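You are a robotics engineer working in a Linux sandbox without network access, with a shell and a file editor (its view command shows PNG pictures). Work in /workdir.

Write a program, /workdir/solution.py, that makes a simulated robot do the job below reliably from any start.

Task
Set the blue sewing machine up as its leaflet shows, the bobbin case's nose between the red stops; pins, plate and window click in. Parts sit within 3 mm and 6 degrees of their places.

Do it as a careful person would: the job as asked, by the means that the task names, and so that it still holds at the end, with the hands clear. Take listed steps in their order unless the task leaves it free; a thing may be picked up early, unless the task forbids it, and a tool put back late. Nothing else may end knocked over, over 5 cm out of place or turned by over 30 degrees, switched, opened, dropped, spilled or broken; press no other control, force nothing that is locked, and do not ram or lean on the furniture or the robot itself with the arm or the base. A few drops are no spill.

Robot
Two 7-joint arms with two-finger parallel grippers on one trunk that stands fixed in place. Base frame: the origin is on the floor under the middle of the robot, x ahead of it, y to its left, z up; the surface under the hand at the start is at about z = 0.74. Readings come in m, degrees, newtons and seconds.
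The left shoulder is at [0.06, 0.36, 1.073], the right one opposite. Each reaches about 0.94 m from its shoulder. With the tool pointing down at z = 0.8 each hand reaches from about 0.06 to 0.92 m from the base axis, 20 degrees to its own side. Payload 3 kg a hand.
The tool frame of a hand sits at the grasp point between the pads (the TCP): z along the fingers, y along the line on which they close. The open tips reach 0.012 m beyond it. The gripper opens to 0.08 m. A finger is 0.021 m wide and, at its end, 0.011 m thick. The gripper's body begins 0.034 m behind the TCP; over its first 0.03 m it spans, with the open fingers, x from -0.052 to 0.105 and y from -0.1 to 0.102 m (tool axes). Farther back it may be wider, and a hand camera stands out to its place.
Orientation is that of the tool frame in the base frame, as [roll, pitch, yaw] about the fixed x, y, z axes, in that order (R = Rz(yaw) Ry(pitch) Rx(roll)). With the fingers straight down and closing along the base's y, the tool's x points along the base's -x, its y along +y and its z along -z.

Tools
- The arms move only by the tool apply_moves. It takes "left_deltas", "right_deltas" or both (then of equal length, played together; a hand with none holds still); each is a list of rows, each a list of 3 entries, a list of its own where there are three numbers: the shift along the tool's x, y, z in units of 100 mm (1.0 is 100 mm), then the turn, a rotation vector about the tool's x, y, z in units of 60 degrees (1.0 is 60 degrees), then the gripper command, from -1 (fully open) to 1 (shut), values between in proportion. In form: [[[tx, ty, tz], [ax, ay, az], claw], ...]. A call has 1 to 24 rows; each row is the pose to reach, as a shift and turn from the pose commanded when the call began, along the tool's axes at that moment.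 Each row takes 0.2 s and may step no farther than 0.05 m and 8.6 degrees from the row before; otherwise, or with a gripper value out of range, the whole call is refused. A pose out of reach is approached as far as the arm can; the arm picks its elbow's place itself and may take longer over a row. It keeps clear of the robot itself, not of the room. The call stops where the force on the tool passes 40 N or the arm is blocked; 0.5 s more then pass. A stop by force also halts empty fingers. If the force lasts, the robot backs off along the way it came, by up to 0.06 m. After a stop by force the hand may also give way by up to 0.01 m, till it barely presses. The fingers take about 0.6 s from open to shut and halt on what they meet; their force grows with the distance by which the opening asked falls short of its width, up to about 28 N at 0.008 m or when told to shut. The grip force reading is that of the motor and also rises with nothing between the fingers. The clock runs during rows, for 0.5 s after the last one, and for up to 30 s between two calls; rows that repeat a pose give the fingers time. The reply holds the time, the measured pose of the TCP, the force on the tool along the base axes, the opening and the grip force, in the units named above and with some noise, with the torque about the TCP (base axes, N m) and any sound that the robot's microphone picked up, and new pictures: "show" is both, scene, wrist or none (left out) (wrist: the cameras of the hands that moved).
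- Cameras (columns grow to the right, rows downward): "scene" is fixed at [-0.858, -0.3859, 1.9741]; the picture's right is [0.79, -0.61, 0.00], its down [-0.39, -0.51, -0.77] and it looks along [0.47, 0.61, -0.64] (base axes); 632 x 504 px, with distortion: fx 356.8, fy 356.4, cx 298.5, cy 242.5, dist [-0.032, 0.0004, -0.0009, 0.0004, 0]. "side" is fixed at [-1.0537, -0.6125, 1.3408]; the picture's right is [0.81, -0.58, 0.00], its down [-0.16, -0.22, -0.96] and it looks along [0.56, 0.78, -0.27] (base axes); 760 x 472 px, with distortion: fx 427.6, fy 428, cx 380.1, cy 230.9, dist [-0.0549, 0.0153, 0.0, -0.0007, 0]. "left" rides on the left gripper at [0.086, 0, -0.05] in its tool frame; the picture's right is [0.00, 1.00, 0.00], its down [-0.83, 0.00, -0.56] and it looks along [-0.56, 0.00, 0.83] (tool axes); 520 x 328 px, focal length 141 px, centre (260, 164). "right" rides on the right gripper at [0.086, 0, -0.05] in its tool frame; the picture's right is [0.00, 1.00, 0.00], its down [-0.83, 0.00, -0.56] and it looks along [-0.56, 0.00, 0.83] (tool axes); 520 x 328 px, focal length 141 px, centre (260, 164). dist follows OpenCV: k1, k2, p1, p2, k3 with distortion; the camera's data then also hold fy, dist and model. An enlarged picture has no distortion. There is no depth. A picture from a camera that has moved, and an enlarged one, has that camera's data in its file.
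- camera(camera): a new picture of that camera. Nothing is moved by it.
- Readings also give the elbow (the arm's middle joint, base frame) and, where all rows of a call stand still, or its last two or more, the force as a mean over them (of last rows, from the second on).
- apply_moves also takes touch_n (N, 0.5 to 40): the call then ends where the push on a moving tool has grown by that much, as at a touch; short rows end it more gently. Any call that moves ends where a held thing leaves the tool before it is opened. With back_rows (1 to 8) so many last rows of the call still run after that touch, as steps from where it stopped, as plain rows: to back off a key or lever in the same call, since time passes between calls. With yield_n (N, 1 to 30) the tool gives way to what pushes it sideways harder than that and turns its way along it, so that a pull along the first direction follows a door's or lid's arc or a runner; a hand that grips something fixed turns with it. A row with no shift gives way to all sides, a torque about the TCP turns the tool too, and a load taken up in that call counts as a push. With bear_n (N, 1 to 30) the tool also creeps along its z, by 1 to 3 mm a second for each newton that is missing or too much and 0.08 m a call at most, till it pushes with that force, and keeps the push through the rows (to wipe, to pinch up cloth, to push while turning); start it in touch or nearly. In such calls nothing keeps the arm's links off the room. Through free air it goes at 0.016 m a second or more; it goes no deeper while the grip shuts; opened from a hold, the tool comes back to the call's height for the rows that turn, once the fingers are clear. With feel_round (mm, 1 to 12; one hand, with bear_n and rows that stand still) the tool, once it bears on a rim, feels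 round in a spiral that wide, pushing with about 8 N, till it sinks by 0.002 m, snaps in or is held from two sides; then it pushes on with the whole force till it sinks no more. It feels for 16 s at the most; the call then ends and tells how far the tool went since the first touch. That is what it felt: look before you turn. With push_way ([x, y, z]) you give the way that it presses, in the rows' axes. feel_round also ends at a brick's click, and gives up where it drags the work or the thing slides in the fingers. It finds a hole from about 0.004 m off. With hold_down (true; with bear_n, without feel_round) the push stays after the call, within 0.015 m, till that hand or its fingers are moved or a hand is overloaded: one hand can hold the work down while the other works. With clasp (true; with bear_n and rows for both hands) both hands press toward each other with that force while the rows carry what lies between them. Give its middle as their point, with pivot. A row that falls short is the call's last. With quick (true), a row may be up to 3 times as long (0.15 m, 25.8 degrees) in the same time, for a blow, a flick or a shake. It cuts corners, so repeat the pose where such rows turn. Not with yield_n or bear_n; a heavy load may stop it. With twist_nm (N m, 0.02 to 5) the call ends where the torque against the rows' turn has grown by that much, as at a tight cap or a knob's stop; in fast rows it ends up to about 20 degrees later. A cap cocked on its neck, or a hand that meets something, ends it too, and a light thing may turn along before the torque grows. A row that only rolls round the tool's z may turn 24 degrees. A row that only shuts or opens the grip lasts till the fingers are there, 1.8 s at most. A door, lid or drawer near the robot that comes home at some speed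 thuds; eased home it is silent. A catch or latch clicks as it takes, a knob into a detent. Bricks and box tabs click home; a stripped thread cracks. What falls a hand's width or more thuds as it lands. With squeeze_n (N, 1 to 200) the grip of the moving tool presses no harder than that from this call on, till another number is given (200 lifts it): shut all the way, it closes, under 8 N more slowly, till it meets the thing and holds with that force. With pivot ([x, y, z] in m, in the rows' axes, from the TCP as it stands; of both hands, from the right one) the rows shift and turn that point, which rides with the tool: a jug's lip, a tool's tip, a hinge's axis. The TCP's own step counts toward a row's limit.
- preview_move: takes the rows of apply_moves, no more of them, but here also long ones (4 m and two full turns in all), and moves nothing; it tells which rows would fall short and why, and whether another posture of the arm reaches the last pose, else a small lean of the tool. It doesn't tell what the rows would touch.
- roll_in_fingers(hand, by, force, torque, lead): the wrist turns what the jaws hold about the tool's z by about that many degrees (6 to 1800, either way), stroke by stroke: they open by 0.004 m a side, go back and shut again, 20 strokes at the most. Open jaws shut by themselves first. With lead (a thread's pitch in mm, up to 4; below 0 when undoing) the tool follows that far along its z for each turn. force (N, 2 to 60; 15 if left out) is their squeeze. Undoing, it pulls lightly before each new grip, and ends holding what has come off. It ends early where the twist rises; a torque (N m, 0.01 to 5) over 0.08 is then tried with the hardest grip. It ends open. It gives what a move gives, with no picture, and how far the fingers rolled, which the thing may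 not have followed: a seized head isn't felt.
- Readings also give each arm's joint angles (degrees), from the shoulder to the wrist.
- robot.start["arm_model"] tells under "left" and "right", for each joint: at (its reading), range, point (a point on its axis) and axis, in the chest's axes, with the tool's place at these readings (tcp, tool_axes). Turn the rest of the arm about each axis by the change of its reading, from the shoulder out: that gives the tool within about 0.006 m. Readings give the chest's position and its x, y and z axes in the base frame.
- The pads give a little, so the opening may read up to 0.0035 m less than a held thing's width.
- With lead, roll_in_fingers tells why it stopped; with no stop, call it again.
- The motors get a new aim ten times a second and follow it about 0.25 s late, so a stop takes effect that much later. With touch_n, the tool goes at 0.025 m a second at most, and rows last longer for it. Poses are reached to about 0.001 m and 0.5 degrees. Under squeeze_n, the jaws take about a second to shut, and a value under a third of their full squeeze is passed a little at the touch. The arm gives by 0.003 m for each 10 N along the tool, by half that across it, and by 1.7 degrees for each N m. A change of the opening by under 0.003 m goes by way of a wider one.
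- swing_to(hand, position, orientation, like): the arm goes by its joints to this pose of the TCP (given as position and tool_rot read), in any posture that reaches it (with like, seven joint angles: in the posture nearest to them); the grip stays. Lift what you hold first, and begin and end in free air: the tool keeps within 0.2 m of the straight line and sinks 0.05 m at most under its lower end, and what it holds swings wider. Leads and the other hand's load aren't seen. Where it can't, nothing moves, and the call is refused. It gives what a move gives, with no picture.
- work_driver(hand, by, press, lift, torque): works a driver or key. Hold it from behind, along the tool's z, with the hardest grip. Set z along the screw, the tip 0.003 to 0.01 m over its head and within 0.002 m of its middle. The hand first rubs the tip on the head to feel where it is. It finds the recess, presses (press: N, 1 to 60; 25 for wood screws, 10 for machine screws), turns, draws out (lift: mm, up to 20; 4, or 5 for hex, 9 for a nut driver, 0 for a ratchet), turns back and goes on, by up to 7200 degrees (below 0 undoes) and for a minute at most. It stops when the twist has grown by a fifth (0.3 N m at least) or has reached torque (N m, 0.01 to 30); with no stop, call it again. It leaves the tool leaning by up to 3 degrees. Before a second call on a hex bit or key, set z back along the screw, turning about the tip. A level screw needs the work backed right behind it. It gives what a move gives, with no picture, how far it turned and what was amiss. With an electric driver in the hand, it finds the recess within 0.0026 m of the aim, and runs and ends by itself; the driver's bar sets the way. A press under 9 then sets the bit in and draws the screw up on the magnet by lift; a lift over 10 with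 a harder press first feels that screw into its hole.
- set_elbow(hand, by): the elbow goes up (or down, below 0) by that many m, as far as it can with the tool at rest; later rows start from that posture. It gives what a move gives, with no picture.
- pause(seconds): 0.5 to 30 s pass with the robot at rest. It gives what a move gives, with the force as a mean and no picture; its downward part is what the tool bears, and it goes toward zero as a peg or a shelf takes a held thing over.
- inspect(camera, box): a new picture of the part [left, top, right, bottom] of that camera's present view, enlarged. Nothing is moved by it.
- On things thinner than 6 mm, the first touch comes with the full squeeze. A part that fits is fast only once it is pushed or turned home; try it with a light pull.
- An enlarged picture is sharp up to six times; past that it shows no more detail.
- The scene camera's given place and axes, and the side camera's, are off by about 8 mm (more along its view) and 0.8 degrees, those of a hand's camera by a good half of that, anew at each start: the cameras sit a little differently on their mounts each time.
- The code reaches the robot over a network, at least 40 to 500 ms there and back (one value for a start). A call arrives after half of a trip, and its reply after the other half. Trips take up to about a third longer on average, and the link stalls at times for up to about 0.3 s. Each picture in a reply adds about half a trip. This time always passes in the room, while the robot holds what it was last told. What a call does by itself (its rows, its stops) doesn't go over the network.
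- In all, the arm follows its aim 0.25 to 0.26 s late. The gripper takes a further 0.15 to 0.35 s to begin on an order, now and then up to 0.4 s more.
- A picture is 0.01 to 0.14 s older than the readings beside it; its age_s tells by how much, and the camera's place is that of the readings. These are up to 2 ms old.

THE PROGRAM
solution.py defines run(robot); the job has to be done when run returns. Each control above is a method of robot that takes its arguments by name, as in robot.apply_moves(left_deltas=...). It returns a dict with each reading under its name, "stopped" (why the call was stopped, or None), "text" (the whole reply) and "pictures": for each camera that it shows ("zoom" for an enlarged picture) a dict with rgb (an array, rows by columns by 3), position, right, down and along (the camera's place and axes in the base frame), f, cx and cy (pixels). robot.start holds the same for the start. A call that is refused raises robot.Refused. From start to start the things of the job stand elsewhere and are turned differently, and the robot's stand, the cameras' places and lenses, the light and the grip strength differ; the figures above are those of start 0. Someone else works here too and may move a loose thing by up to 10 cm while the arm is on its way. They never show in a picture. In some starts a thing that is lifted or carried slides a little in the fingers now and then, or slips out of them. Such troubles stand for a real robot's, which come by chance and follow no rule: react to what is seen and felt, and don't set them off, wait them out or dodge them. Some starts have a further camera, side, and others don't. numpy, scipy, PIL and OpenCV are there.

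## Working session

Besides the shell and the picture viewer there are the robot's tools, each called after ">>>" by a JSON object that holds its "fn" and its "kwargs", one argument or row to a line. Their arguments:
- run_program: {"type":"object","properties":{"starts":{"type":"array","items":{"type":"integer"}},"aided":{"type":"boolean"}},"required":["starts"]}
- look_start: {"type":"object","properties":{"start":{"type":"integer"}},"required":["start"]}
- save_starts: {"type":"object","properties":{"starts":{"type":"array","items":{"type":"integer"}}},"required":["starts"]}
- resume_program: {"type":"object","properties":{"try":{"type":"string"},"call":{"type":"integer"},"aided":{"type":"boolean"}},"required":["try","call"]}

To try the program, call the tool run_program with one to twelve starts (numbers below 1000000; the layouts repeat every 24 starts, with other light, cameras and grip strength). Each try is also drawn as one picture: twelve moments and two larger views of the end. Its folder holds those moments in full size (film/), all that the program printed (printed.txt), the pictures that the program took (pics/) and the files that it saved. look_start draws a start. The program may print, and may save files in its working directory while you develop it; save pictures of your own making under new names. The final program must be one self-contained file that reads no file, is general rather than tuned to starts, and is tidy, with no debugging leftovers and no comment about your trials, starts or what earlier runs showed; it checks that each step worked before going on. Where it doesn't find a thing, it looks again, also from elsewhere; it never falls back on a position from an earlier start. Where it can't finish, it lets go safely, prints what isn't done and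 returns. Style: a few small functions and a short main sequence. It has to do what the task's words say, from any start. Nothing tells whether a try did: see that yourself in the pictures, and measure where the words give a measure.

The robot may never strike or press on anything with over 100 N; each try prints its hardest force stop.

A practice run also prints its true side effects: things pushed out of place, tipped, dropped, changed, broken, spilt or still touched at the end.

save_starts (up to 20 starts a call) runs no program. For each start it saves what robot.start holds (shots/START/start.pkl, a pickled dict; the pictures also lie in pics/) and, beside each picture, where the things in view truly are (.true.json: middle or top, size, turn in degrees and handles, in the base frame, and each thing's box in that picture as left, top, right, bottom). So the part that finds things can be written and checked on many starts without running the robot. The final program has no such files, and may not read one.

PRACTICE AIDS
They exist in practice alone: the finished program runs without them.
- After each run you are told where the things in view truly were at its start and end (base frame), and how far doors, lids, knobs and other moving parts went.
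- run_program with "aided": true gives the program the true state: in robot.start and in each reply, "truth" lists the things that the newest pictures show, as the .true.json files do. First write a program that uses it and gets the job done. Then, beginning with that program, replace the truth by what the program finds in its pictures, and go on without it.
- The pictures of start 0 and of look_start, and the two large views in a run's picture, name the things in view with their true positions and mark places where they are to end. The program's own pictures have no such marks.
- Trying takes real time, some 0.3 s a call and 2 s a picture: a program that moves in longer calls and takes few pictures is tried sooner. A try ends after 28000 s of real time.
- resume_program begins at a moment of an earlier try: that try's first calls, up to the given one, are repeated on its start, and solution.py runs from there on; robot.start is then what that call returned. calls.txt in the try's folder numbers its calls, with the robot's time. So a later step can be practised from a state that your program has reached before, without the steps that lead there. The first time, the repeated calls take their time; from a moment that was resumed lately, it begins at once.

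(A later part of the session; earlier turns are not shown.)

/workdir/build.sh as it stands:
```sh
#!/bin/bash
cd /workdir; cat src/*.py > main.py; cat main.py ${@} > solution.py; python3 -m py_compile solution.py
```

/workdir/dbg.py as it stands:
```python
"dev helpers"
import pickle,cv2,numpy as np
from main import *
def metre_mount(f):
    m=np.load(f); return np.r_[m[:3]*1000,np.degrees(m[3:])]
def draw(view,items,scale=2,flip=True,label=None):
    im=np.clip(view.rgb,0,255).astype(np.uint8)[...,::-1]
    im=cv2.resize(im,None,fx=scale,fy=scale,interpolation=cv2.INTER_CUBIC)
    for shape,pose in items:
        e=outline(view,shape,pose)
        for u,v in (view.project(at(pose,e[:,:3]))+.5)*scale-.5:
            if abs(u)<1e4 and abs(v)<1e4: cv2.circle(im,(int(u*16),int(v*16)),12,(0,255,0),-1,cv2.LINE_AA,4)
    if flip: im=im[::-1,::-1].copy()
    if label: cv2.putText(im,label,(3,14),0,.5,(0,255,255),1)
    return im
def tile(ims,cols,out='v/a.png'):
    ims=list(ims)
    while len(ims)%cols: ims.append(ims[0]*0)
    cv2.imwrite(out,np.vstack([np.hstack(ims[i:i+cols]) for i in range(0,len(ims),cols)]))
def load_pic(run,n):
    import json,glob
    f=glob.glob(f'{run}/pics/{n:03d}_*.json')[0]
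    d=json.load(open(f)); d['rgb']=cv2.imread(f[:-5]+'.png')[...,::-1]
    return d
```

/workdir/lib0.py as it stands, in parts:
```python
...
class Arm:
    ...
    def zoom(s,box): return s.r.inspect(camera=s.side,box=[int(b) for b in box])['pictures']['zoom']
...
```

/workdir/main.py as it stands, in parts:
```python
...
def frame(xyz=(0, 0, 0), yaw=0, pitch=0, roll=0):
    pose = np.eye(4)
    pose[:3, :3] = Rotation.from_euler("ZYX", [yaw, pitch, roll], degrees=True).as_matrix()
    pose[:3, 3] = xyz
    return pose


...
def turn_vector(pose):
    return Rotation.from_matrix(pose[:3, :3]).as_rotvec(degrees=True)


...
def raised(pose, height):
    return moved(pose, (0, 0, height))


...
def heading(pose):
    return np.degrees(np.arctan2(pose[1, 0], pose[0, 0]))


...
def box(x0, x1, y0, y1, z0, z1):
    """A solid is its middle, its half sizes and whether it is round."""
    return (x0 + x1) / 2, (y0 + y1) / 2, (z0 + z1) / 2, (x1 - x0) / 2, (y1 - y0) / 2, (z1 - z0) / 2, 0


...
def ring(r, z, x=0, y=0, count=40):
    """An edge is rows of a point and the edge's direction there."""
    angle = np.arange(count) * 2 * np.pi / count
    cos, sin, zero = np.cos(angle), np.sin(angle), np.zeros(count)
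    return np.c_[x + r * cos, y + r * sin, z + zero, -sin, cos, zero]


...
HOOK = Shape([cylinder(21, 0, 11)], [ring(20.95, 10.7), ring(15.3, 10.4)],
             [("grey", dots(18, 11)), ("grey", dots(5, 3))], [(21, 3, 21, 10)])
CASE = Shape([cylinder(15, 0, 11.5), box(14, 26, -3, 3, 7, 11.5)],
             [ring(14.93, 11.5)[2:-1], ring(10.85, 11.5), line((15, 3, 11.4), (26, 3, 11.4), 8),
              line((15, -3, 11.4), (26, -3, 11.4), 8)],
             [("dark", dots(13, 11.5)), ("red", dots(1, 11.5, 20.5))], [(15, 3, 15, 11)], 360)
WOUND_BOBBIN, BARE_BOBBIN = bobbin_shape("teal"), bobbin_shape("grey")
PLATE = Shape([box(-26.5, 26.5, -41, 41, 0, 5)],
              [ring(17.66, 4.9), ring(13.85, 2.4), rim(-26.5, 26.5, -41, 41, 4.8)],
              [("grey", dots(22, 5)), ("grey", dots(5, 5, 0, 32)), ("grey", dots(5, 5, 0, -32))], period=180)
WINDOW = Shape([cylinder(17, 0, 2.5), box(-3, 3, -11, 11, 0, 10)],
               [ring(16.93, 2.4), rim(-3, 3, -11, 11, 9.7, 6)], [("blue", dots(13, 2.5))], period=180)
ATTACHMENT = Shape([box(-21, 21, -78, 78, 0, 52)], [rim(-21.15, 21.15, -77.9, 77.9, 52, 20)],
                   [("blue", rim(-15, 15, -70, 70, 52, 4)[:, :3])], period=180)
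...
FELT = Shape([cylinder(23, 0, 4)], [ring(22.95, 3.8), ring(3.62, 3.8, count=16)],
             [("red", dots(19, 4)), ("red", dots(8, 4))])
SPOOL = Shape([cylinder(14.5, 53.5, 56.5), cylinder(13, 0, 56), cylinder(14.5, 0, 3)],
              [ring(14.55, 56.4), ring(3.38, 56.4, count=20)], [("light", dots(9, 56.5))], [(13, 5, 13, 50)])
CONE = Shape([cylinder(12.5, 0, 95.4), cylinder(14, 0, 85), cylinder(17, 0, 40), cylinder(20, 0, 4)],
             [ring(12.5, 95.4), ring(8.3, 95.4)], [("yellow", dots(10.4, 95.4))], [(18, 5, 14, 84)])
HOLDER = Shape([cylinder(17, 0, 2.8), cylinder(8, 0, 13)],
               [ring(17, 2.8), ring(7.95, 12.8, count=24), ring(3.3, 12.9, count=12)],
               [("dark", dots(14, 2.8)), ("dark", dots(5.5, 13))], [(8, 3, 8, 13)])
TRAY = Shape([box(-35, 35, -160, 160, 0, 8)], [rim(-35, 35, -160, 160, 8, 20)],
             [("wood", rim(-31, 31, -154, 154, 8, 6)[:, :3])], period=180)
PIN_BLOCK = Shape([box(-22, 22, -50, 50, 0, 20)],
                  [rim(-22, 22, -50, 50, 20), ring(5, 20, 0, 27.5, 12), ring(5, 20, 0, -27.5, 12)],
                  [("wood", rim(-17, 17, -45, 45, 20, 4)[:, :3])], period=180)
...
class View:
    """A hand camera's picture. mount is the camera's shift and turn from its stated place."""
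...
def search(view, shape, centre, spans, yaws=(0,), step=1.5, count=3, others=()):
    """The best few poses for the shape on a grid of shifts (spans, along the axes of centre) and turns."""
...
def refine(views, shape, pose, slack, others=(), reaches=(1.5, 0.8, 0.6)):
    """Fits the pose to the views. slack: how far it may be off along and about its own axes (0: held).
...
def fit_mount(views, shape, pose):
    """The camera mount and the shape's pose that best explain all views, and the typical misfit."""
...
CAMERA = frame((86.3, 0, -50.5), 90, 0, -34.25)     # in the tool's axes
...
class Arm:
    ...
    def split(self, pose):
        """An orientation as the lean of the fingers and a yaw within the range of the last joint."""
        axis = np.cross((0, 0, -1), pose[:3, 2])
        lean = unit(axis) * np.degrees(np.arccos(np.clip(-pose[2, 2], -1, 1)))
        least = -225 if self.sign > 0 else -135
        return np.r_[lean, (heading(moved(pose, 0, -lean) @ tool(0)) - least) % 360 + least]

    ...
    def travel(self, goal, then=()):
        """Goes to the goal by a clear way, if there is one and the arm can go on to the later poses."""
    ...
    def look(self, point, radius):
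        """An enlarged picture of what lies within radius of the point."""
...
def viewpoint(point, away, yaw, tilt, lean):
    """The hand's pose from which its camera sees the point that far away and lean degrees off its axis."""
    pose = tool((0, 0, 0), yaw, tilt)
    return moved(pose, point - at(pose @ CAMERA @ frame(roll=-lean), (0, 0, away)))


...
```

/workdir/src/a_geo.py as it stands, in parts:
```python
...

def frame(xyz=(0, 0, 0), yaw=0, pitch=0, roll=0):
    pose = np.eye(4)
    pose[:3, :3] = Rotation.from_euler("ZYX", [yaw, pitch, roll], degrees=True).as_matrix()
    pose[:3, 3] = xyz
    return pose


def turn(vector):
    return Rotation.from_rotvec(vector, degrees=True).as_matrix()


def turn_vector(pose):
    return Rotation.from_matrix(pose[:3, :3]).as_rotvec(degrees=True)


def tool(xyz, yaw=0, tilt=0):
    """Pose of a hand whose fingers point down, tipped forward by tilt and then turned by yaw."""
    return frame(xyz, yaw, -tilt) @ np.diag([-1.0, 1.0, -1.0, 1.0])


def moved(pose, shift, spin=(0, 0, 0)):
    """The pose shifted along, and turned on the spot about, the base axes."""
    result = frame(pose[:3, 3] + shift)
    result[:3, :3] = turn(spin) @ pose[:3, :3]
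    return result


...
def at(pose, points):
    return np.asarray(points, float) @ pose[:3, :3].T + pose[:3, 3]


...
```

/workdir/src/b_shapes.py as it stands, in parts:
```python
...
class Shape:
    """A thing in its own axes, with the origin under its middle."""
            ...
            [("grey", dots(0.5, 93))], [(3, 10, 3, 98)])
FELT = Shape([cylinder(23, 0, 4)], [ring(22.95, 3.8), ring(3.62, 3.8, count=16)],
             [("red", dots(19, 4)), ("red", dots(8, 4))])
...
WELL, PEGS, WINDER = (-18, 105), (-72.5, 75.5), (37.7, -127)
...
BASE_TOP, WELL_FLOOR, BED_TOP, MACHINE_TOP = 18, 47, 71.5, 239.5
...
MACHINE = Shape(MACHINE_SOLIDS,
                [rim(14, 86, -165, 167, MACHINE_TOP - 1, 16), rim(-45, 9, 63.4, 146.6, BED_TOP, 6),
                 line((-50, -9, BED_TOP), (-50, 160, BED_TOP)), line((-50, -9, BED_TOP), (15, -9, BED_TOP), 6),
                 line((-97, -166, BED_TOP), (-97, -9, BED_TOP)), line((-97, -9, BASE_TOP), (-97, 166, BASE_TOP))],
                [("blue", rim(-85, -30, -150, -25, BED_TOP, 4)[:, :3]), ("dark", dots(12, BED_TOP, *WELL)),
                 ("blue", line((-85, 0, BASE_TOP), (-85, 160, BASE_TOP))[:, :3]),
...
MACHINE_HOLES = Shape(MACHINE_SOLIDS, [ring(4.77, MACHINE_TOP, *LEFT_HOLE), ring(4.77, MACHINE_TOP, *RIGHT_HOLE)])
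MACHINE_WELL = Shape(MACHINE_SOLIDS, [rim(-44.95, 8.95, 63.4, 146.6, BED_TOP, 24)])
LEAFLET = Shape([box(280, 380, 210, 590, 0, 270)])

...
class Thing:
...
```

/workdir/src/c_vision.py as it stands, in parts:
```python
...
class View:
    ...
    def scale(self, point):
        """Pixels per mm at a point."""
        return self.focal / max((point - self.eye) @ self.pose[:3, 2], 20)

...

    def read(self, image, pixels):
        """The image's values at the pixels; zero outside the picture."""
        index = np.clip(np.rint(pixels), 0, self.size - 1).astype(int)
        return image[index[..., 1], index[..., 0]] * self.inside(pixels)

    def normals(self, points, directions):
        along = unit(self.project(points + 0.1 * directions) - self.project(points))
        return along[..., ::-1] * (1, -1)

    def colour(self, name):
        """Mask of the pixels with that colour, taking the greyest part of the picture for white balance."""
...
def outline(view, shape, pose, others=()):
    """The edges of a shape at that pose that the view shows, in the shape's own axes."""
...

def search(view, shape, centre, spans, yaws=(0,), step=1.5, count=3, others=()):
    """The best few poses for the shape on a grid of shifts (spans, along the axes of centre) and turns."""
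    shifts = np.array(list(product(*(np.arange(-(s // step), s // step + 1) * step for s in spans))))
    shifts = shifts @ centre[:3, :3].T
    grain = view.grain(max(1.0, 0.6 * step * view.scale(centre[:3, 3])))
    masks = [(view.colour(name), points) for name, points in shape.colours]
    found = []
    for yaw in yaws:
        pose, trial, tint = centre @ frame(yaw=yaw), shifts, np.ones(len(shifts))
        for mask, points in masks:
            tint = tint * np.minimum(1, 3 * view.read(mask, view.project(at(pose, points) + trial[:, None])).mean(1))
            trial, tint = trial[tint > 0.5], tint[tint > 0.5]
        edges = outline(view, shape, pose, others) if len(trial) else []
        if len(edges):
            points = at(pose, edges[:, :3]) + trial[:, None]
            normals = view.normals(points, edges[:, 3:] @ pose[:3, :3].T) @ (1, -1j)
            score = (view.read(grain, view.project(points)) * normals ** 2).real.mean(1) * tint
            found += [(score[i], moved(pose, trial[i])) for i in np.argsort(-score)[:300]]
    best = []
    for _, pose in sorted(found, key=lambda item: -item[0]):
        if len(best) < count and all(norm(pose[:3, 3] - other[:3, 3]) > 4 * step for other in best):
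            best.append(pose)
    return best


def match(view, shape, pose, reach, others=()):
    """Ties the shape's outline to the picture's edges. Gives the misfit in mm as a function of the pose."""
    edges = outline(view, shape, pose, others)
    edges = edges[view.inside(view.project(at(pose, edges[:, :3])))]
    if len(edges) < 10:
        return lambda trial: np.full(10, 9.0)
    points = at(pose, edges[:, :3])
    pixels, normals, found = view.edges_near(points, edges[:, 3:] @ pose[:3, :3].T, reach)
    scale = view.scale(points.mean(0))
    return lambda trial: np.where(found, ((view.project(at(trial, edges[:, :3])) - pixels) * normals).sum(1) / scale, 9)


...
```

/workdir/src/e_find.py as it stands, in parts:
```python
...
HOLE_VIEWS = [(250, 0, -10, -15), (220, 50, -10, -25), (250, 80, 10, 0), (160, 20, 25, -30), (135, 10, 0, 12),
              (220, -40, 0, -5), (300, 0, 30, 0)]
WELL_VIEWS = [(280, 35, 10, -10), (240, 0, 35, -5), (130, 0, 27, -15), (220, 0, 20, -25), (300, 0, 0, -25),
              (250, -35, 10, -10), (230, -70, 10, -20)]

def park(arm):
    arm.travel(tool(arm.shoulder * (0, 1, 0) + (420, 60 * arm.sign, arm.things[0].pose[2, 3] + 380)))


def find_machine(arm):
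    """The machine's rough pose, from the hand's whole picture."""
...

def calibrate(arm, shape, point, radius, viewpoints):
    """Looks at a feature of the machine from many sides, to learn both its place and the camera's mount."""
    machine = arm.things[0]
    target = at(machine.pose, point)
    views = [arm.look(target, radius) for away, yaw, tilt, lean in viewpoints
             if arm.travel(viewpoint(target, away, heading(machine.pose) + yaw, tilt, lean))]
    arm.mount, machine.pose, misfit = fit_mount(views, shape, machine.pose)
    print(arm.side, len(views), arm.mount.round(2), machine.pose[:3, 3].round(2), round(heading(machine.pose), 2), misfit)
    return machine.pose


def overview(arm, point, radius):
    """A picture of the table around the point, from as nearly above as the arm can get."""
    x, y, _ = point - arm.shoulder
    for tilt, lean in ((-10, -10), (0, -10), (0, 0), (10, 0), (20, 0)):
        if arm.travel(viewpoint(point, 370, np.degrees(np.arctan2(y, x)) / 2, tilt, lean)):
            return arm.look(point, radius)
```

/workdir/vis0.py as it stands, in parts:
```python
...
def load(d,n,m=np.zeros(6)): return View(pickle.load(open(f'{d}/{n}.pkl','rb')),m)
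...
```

```bash
cd /workdir; cat > t5.py <<'E'
from dbg import *
np.set_printoptions(suppress=True,linewidth=150)
for s in range(0,24,2):
    st=pickle.load(open(f'shots/{s}/start.pkl','rb'))
    o=[]
    for k in ('left','right'):
        r,p,y=st[k+'_tool_rot']; P=frame(1000*np.array(st[k+'_position']),y,p,r)
        C=inv(P)@View(st['pictures'][k],np.zeros(6)).stated
        o+= [C[:3,3].round(1),turn_vector(inv(CAMERA)@C).round(2),st['pictures'][k]['f']]
    print(s,*o)
for n in ['rc%d'%i for i in range(8)]+['lc%d'%i for i in range(8)]:
    p=pickle.load(open(f'runs/006_start0/{n}.pkl','rb'))
    P=frame(1000*p['tp']); P[:3,:3]=p['tR']; C=inv(P)@View(p,np.zeros(6)).stated
    print(n,C[:3,3].round(2),turn_vector(inv(CAMERA)@C).round(2))
E
python3 t5.py
```

```text
0 [ 86.7   0.  -50.9] [ 0.   -0.01  0.02] 141.2 [ 86.8   0.7 -50. ] [0.01 0.   0.03] 141.2
2 [ 86.1   0.2 -51. ] [ 0.01 -0.05 -0.02] 141.2 [ 86.5   0.5 -50.1] [ 0.01 -0.03  0.  ] 141.2
4 [ 86.1   0.  -50.6] [-0.    0.01  0.06] 141.2 [ 86.   -1.1 -49.9] [0.02 0.02 0.06] 141.2
6 [ 86.   -0.2 -50.6] [-0.02  0.05  0.  ] 141.2 [ 85.4   0.4 -50.1] [ 0.    0.02 -0.  ] 141.2
8 [ 86.2  -0.2 -50.9] [ 0.07 -0.02  0.05] 141.2 [ 86.7   0.3 -50. ] [ 0.07 -0.02  0.04] 141.2
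10 [ 85.9   0.1 -50.7] [ 0.08  0.16 -0.  ] 141.2 [ 85.9   0.1 -49.8] [ 0.07  0.15 -0.  ] 141.2
12 [ 86.1  -0.  -50.8] [0.01 0.   0.02] 141.2 [ 86.   -1.1 -50. ] [0.01 0.01 0.  ] 141.2
14 [ 86.3  -0.2 -50.8] [ 0.    0.03 -0.  ] 141.2 [ 86.9  -0.6 -50.2] [ 0.04  0.01 -0.02] 141.2
16 [ 86.3  -0.2 -51. ] [ 0.21 -0.06  0.04] 141.2 [ 87.1  -0.2 -50.3] [ 0.2  -0.06  0.02] 141.2
18 [ 86.3  -0.2 -50.5] [-0.01  0.02  0.07] 141.2 [ 86.8  -0.6 -50. ] [ 0.01 -0.02  0.07] 141.2
20 [ 86.1  -0.1 -50.9] [ 0.03  0.06 -0.04] 141.2 [ 86.2  -0.7 -50.1] [ 0.03  0.06 -0.06] 141.2
22 [ 86.6  -0.2 -51. ] [ 0.01 -0.02 -0.06] 141.2 [ 87.    0.3 -50. ] [ 0.   -0.   -0.07] 141.2
rc0 [ 86.84   0.42 -50.13] [0.01 0.02 0.07]
rc1 [ 86.4    0.51 -49.8 ] [-0.02  0.03  0.02]
rc2 [ 85.68   0.78 -49.99] [ 0.04 -0.08  0.01]
rc3 [ 86.61   0.65 -50.09] [ 0.03 -0.04  0.05]
rc4 [ 87.     0.49 -50.2 ] [-0.02  0.   -0.03]
rc5 [ 86.83   0.18 -50.35] [0.06 0.01 0.02]
rc6 [ 86.97  -0.63 -49.95] [0.06 0.05 0.05]
rc7 [ 87.2    0.54 -50.57] [-0.01  0.01  0.06]
lc0 [ 86.4   -0.2  -50.85] [ 0.06 -0.03  0.07]
lc1 [ 86.56   0.3  -50.98] [ 0.05 -0.02  0.03]
lc2 [ 86.17  -0.01 -50.94] [ 0.04 -0.02 -0.01]
lc3 [ 86.17   0.06 -50.69] [-0.02 -0.04  0.  ]
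lc4 [ 86.3   0.2 -50.9] [ 0.06 -0.04  0.03]
lc5 [ 86.24  -0.09 -50.5 ] [ 0.07 -0.02  0.04]
lc6 [ 86.31  -0.33 -50.75] [0.04 0.03 0.  ]
lc7 [ 86.07  -0.04 -50.54] [-0.02 -0.05  0.04]
```

```bash
cd /workdir; cat > t6.py <<'E'
from dbg import *
import glob,sys
ims=[]
for s in (1,3):
    run=f'runs/009_start{s}'
    ns=sorted(int(f.split('/')[-1][:3]) for f in glob.glob(run+'/pics/*zoom.json'))[-4:]
    for n in ns: ims.append(draw(View(load_pic(run,n),np.zeros(6)),[],1.5,label=str(n)))
tile([ims[i] for i in (2,1,3,0,6,5,7,4)],2)
E
python3 t6.py
```

```text
(no output)
```

View /workdir/v/a.png

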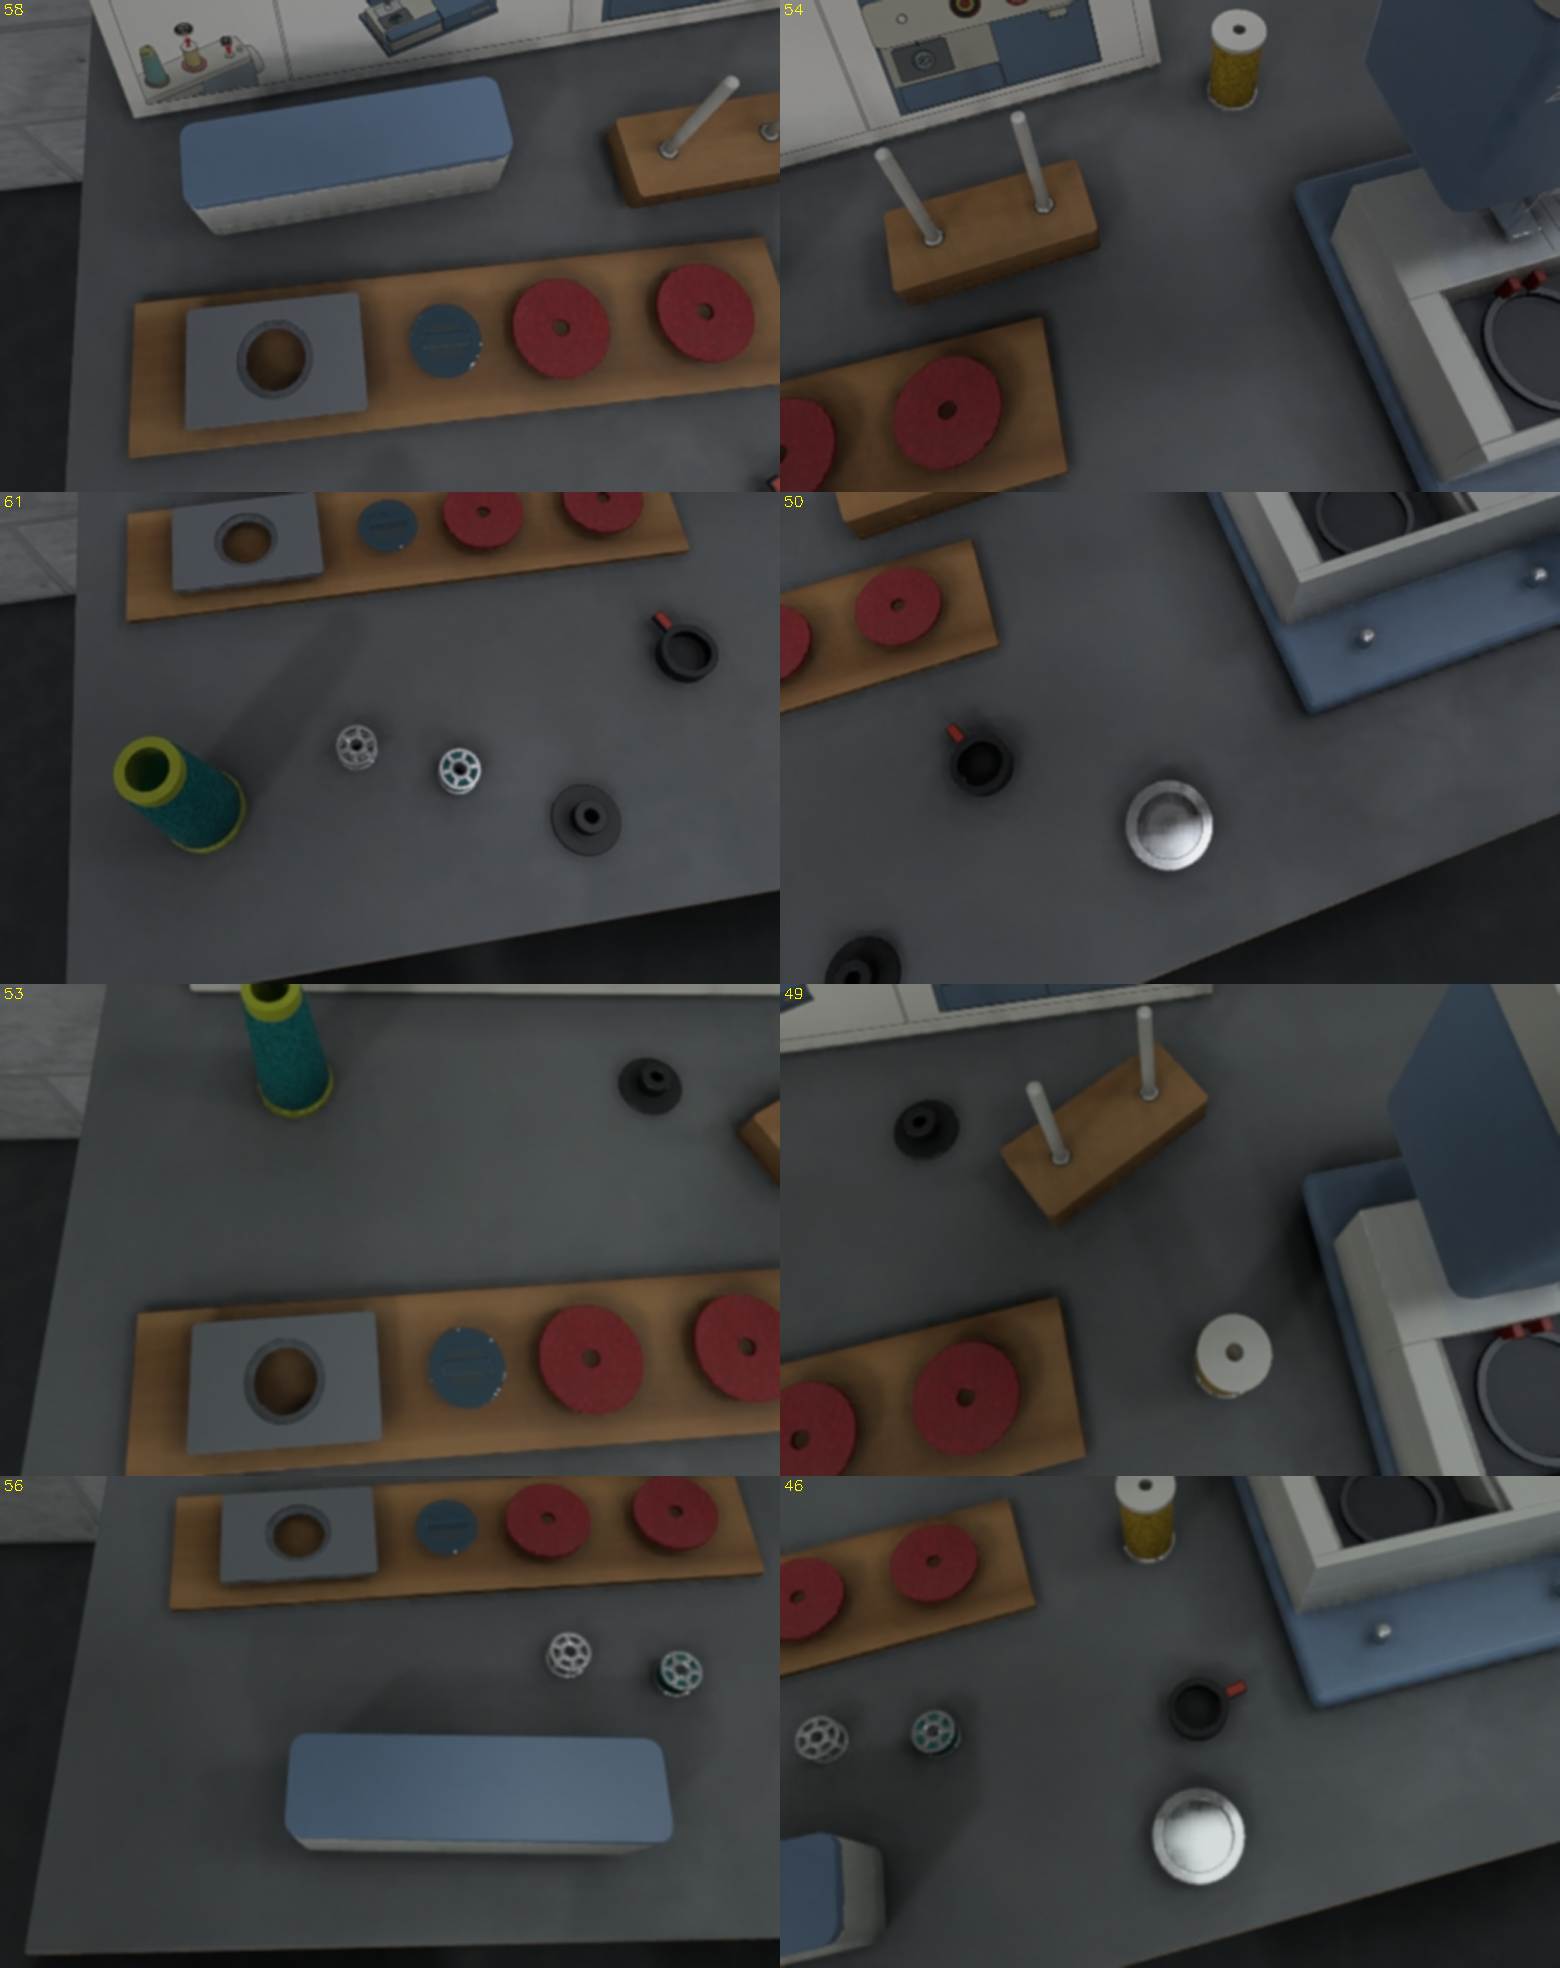

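```bash
cd /workdir; cat > t7.py <<'E'
from dbg import *
import glob,sys,time
L=pickle.load(open('layouts.pkl','rb'))
np.set_printoptions(suppress=True,linewidth=150)
KINDS=[('spool felt',FELT,13),('hook plate',PLATE,13),('bobbin window',WINDOW,13),('flat-bed attachment',ATTACHMENT,0),('sewing cone',CONE,0),('thread spool',SPOOL,0),('rotary hook',HOOK,0),('bobbin case',CASE,0),('wound bobbin',WOUND_BOBBIN,0),('bare bobbin',BARE_BOBBIN,0),('spool holder',HOLDER,0),('block',PIN_BLOCK,0),('tray',TRAY,0)]
for s in map(int,sys.argv[1:]):
    run=f'runs/009_start{s}'
    mL,mR,M=pickle.load(open(run+'/cal.pkl','rb'))
    M=frame((*L[s][0]*1000,740))
    ns=sorted(int(f.split('/')[-1][:3]) for f in glob.glob(run+'/pics/*zoom.json'))[-4:]
    vs=[View(load_pic(run,n),np.zeros(6)) for n in ns]
    for name,shape,z in KINDS:
        t=time.time(); c=[]
        size=max(max(b[3:5]) for b in shape.solids); step=1.5 if size<30 else 3
        yaws=np.arange(0,shape.period or 1,np.degrees(2*step/max(size,25)))
        for v,(x,y) in zip(vs,((-75, 230), (95, 230), (95, 490), (-75, 490))):
            for p in search(v,shape,M@frame((x,y,z)),(130,170,0),yaws,step,3):
                p,sh=refine([v],shape,p,(3,3,0,0,0,5*bool(shape.period)),reaches=(2*step/1.5,1.2,1))
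                c.append((sh,p))
        tr=np.array([t_['centre'][:2] for t_ in L[s][1] if t_['name']==name] or [[0,0]])*1000
        c.sort(key=lambda a:-a[0])
        print(s,name.ljust(20),' '.join(f"{sh:.2f}@{norm(tr-p[:2,3],axis=1).min():.0f}" for sh,p in c[:8]),f't={time.time()-t:.1f}')
E
python3 t7.py 0 1 2 3
```

```text
Still running in the background as job /tmp/bash_jobs.1000/41c842823436 (pid 2078).
```

```bash
cat /tmp/bash_jobs.1000/41c842823436/stdout; top -bn1 | head -12
```

```text
top - 11:30:32 up 53 min,  0 users,  load average: 1.00, 0.92, 0.58
Tasks: 76 total, 2 running, 74 sleep, 0 d-sleep, 0 stopped, 0 zombie
%Cpu(s): 51.2 us,  4.7 sy,  0.0 ni, 44.2 id,  0.0 wa,  0.0 hi,  0.0 si,  0.0 st 
MiB Mem :   3987.3 total,   3644.3 free,    393.4 used,    147.4 buff/cache     
MiB Swap:      0.0 total,      0.0 free,      0.0 used.   3593.9 avail Mem 

  PID USER      PR  NI    VIRT    RES    SHR S  %CPU  %MEM     TIME+ COMMAND
 2081 agent     20   0  550560 155620  56012 R  97.6   3.8   9:54.11 python3.13
 1450 root      20   0       0      0      0 I   4.9   0.0   0:07.80 kdamond.0
 2100 agent     20   0    8484   5600   3340 R   4.9   0.1   0:00.01 top
    1 root      10 -10   67052  12828   9936 S   0.0   0.3   0:16.35 process_a+
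    2 root      20   0       0      0      0 S   0.0   0.0   0:00.00 kthreadd
```

```bash
cd /workdir; kill -- -$(cat /tmp/bash_jobs.1000/41c842823436/pid); python3 - <<'E'
s=open('src/a_geo.py').read()
a=s.index('def frame('); b=s.index('def turn_vector')
s=s[:a]+'''def turn(vector):
    return cv2.Rodrigues(np.radians(np.array(vector, float)))[0]


def frame(xyz=(0, 0, 0), yaw=0, pitch=0, roll=0):
    pose = np.eye(4)
    pose[:3, :3] = turn((0, 0, yaw)) @ turn((0, pitch, 0)) @ turn((roll, 0, 0))
    pose[:3, 3] = xyz
    return pose


'''+s[b:]
s=s.replace('''    result = frame(pose[:3, 3] + shift)
    result[:3, :3] = turn(spin) @ pose[:3, :3]
''','''    result = np.eye(4)
    result[:3, :3], result[:3, 3] = turn(spin) @ pose[:3, :3], pose[:3, 3] + shift
''')
open('src/a_geo.py','w').write(s)
s=open('src/c_vision.py').read()
a=s.index('    def read('); b=s.index('    def normals')
s=s[:a]+'''    def read(self, image, points, shifts):
        """The image's value at each of the points after each of the shifts; zero outside the picture."""
        start, shifts = np.float32((points - self.eye) @ self.pose[:3, :3]), np.float32(shifts @ self.pose[:3, :3])
        zoom = self.focal / np.maximum(start[:, 2] + shifts[:, 2:], 1)
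        column, row = (np.clip((start[:, k] + shifts[:, k, None]) * zoom + float(self.middle[k] + 1.5),
                               0, int(self.size[k] + 1)).astype(np.int32) for k in (0, 1))
        return np.pad(image, 1)[row, column]

'''+s[b:]
a=s.index('def search('); b=s.index('def match(')
s=s[:a]+'''def search(view, shape, centre, spans, yaws=(0,), step=1.5, count=3, others=()):
    """The best few poses for the shape on a grid of shifts (spans, along the axes of centre) and turns."""
    grid = np.stack(np.meshgrid(*(np.arange(-(s // step), s // step + 1) * step for s in spans)), -1)
    grid = grid.reshape(-1, 3) @ centre[:3, :3].T
    grain = view.grain(max(1.0, 0.6 * step * view.scale(centre[:3, 3])))
    masks = [(view.colour(name), points) for name, points in shape.colours]
    found = np.empty((0, 5))
    for yaw in yaws:
        pose, shifts, tint = centre @ frame(yaw=yaw), grid, np.ones(len(grid))
        for mask, points in masks:
            tint = tint * np.minimum(1, 3 * view.read(mask, at(pose, points), shifts).mean(1))
            shifts, tint = shifts[tint > 0.5], tint[tint > 0.5]
        if len(shifts):
            pose, shifts = moved(pose, np.median(shifts, 0)), shifts - np.median(shifts, 0)
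            edges = outline(view, shape, pose, others)
            for some, keep in ((edges[::5], 3000), (edges, 300)) if len(edges) else ():
                points = at(pose, some[:, :3])
                normals = view.normals(points, some[:, 3:] @ pose[:3, :3].T) @ (1, -1j)
                score = (view.read(grain, points, shifts) @ normals ** 2).real * tint / len(some)
                best = np.argsort(-score)[:keep]
                shifts, tint, score = shifts[best], tint[best], score[best]
            if len(edges):
                found = np.r_[found, np.c_[score, pose[:3, 3] + shifts, np.full(len(score), yaw)]]
    poses = []
    while len(found) and len(poses) < count:
        _, *place, yaw = found[found[:, 0].argmax()]
        poses.append(moved(centre @ frame(yaw=yaw), place - centre[:3, 3]))
        found = found[norm(found[:, 1:4] - place, axis=1) > 4 * step]
    return poses


'''+s[b:]
open('src/c_vision.py','w').write(s)
E
./build.sh; timeout 500 python3 -u t7.py 1 3
```

```text
1 spool felt           0.76@4 0.59@3 0.45@7 0.41@7 0.41@7 0.32@9 0.32@9 0.29@4 t=1.3
1 hook plate           0.52@456 0.42@4 0.42@8 0.31@171 0.31@431 0.31@430 0.26@147 0.26@224 t=4.6
1 bobbin window        0.53@172 0.48@2 0.47@8 0.34@237 0.34@219 0.31@331 0.20@177 0.17@341 t=4.7
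1 flat-bed attachment  0.91@462 0.74@6 0.71@451 0.65@454 0.64@374 0.58@160 0.51@39 0.45@180 t=4.1
1 sewing cone          0.66@9 0.48@10 0.43@11 0.26@468 0.20@454 0.10@445 t=0.7
1 thread spool         0.60@2 0.50@333 0.46@309 0.46@378 0.44@8 0.41@399 0.35@309 0.33@305 t=1.2
1 rotary hook          0.59@6 0.39@8 0.39@10 0.37@408 0.33@345 0.28@103 0.27@351 0.26@348 t=1.6
1 bobbin case          0.65@1 0.51@9 0.50@4 0.42@8 0.38@6 0.32@14 0.26@123 0.26@117 t=6.0
1 wound bobbin         0.77@6 0.32@113 0.25@108 t=0.5
1 bare bobbin          0.77@52 0.54@6 0.39@306 0.36@139 0.32@299 0.30@463 0.30@115 0.29@266 t=1.1
1 spool holder         0.95@10 0.58@8 0.49@112 0.37@115 0.37@240 0.30@232 0.28@209 0.26@235 t=1.1
1 block                0.62@781 0.47@809 0.47@808 0.42@780 0.38@731 0.33@808 0.32@739 0.31@701 t=3.0
1 tray                 0.80@708 0.71@720 0.68@715 0.67@719 0.64@714 0.53@726 0.50@690 0.48@565 t=6.8
3 spool felt           0.98@5 0.98@6 0.98@6 0.96@4 0.94@6 0.91@5 0.42@7 0.27@3 t=0.9
3 hook plate           0.68@5 0.61@6 0.39@440 0.31@339 0.27@404 0.27@5 0.25@325 0.23@159 t=3.7
3 bobbin window        0.81@6 0.70@5 0.39@169 0.36@339 0.30@343 0.28@340 0.25@7 0.23@163 t=3.6
3 flat-bed attachment  0.72@344 0.71@319 0.67@365 0.64@362 0.61@5 0.53@332 0.48@315 0.39@403 t=4.1
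3 sewing cone          0.77@7 0.71@11 0.67@0 0.24@361 0.16@368 0.13@362 t=0.5
3 thread spool         0.70@3 0.57@5 0.44@316 0.37@266 0.36@243 0.35@244 0.34@292 0.30@165 t=1.4
3 rotary hook          0.61@4 0.41@3 0.32@278 0.26@5 0.22@169 0.22@277 0.21@282 0.20@325 t=1.4
3 bobbin case          0.74@6 0.42@9 0.32@6 0.26@176 0.25@170 0.23@224 0.22@164 0.22@176 t=5.4
3 wound bobbin         0.66@4 0.59@6 0.41@7 0.38@3 0.30@293 0.30@2 0.29@290 0.27@6 t=1.0
3 bare bobbin          0.66@54 0.59@55 0.55@3 0.54@4 0.54@6 0.38@225 0.36@228 0.32@157 t=1.4
3 spool holder         0.77@5 0.71@4 0.36@277 0.31@267 0.31@1 0.31@239 0.31@233 0.29@236 t=1.4
3 block                0.53@811 0.42@847 0.38@791 0.33@694 0.28@722 0.27@708 0.25@739 0.22@744 t=3.3
3 tray                 1.00@747 1.00@747 0.98@738 0.96@738 0.84@759 0.70@706 0.70@711 0.57@727 t=6.4
```

```bash
cd /workdir; python3 - <<'E'
s=open('src/b_shapes.py').read()
s=s.replace("[ring(22.95, 3.8), ring(3.62, 3.8, count=16)]","[ring(22.95, 3.8), ring(22.95, 0.2), ring(3.62, 3.8, count=24)]")
s=s.replace("LEAFLET = ","UNKNOWN = Shape([box(-200, 280, 170, 650, 0, 102)])     # where parts may stand before they have been seen\nLEAFLET = ")
open('src/b_shapes.py','w').write(s)
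s=open('src/e_find.py').read()
a=s.index('WELL_VIEWS'); b=s.index('def park')
s=s[:a]+'''FELT_VIEWS = [(330, 0, 20, 0), (260, -40, 0, -5), (280, -75, -10, -25), (170, -20, 0, -20), (300, 0, -20, 0),
              (250, 50, -10, -25), (280, 80, 10, 0), (170, 30, 10, -32)]


'''+s[b:]
a=s.index('def calibrate'); b=s.index('def overview')
s=s[:a]+'''def calibrate(arm, shape, pose, point, radius, viewpoints):
    """Looks at a shape from many sides, to learn both its pose and the camera's mount."""
    target = at(pose, point)
    views = [arm.look(target, radius) for away, yaw, tilt, lean in viewpoints
             if arm.travel(viewpoint(target, away, yaw, tilt, lean))]
    arm.mount, pose, misfit = fit_mount(views, shape, pose)
    print(arm.side, len(views), arm.mount.round(2), pose[:3, 3].round(2), round(heading(pose), 2), misfit)
    return pose


'''+s[b:]
open('src/e_find.py','w').write(s)
E
cat > devlog.py <<'E'
import pickle as _pk
np.set_printoptions(suppress=True, linewidth=170, precision=2)
class Spy:
    "logs every picture with its readings"
    def __init__(s, r): s.r, s.n, s.start, s.Refused, s.last = r, 0, r.start, r.Refused, r.start
    def __getattr__(s, name):
        def call(**kw):
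            rep = getattr(s.r, name)(**kw); s.n += 1
            if 'left_position' in rep: s.last = rep
            for k, p in rep.get('pictures', {}).items():
                _pk.dump(dict(p, cam=kw.get('camera', k), rep={a: b for a, b in s.last.items() if a != 'pictures'}), open(f'p{s.n:04d}.pkl', 'wb'))
            note = ' / '.join(l for l in rep['text'].split('\n') if not l.startswith(('clock', 'left_', 'right_', 'chest')))
            if name not in ('inspect', 'camera') and note and not (name == 'preview_move' and 'short' not in note): print(f'   [{s.n}] {name}: {note[:260]}')
            return rep
        return call
E
cat > d1.py <<'E'
def run(robot):
    robot = Spy(robot)
    machine = Thing("machine", MACHINE)
    things = [machine]
    left, right = Arm(robot, "left", things), Arm(robot, "right", things)
    machine.pose = find_machine(right)
    things.append(Thing("leaflet", LEAFLET, machine.pose))
    things.append(Thing("unknown", UNKNOWN, machine.pose))
    park(left)
    machine.pose = calibrate(right, MACHINE_HOLES, machine.pose, (51.4, -19.5, MACHINE_TOP), 45, HOLE_VIEWS)
    park(right)
    print('tiles', robot.n)
    tiles = [(overview(left, at(machine.pose, (x, y, 0)), 125), machine.pose @ frame((x, y, 0))) for x, y in ((-75, 230), (95, 230), (95, 490), (-75, 490))]
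    c = [refine([v], FELT, p, (3, 3, 9, 0, 0, 0)) for v, centre in tiles for p in search(v, FELT, raised(centre, 13), (130, 170, 0))]
    felt = max(c, key=lambda a: a[1])[0]
    print('felt', robot.n)
    calibrate(left, FELT, felt, (0, 0, 4), 30, FELT_VIEWS)
    print('well', robot.n)
    target = at(machine.pose, (*WELL, BED_TOP - 10))
    for v in ((280, 0, 0, -25), (200, 0, 20, -25), (150, 0, 25, -25)):
        if left.travel(viewpoint(target, *v)): left.look(target, 45)
    _pk.dump((left.mount, right.mount, machine.pose), open("cal.pkl", "wb"))
E
./build.sh devlog.py d1.py
```

```text
(no output)
```

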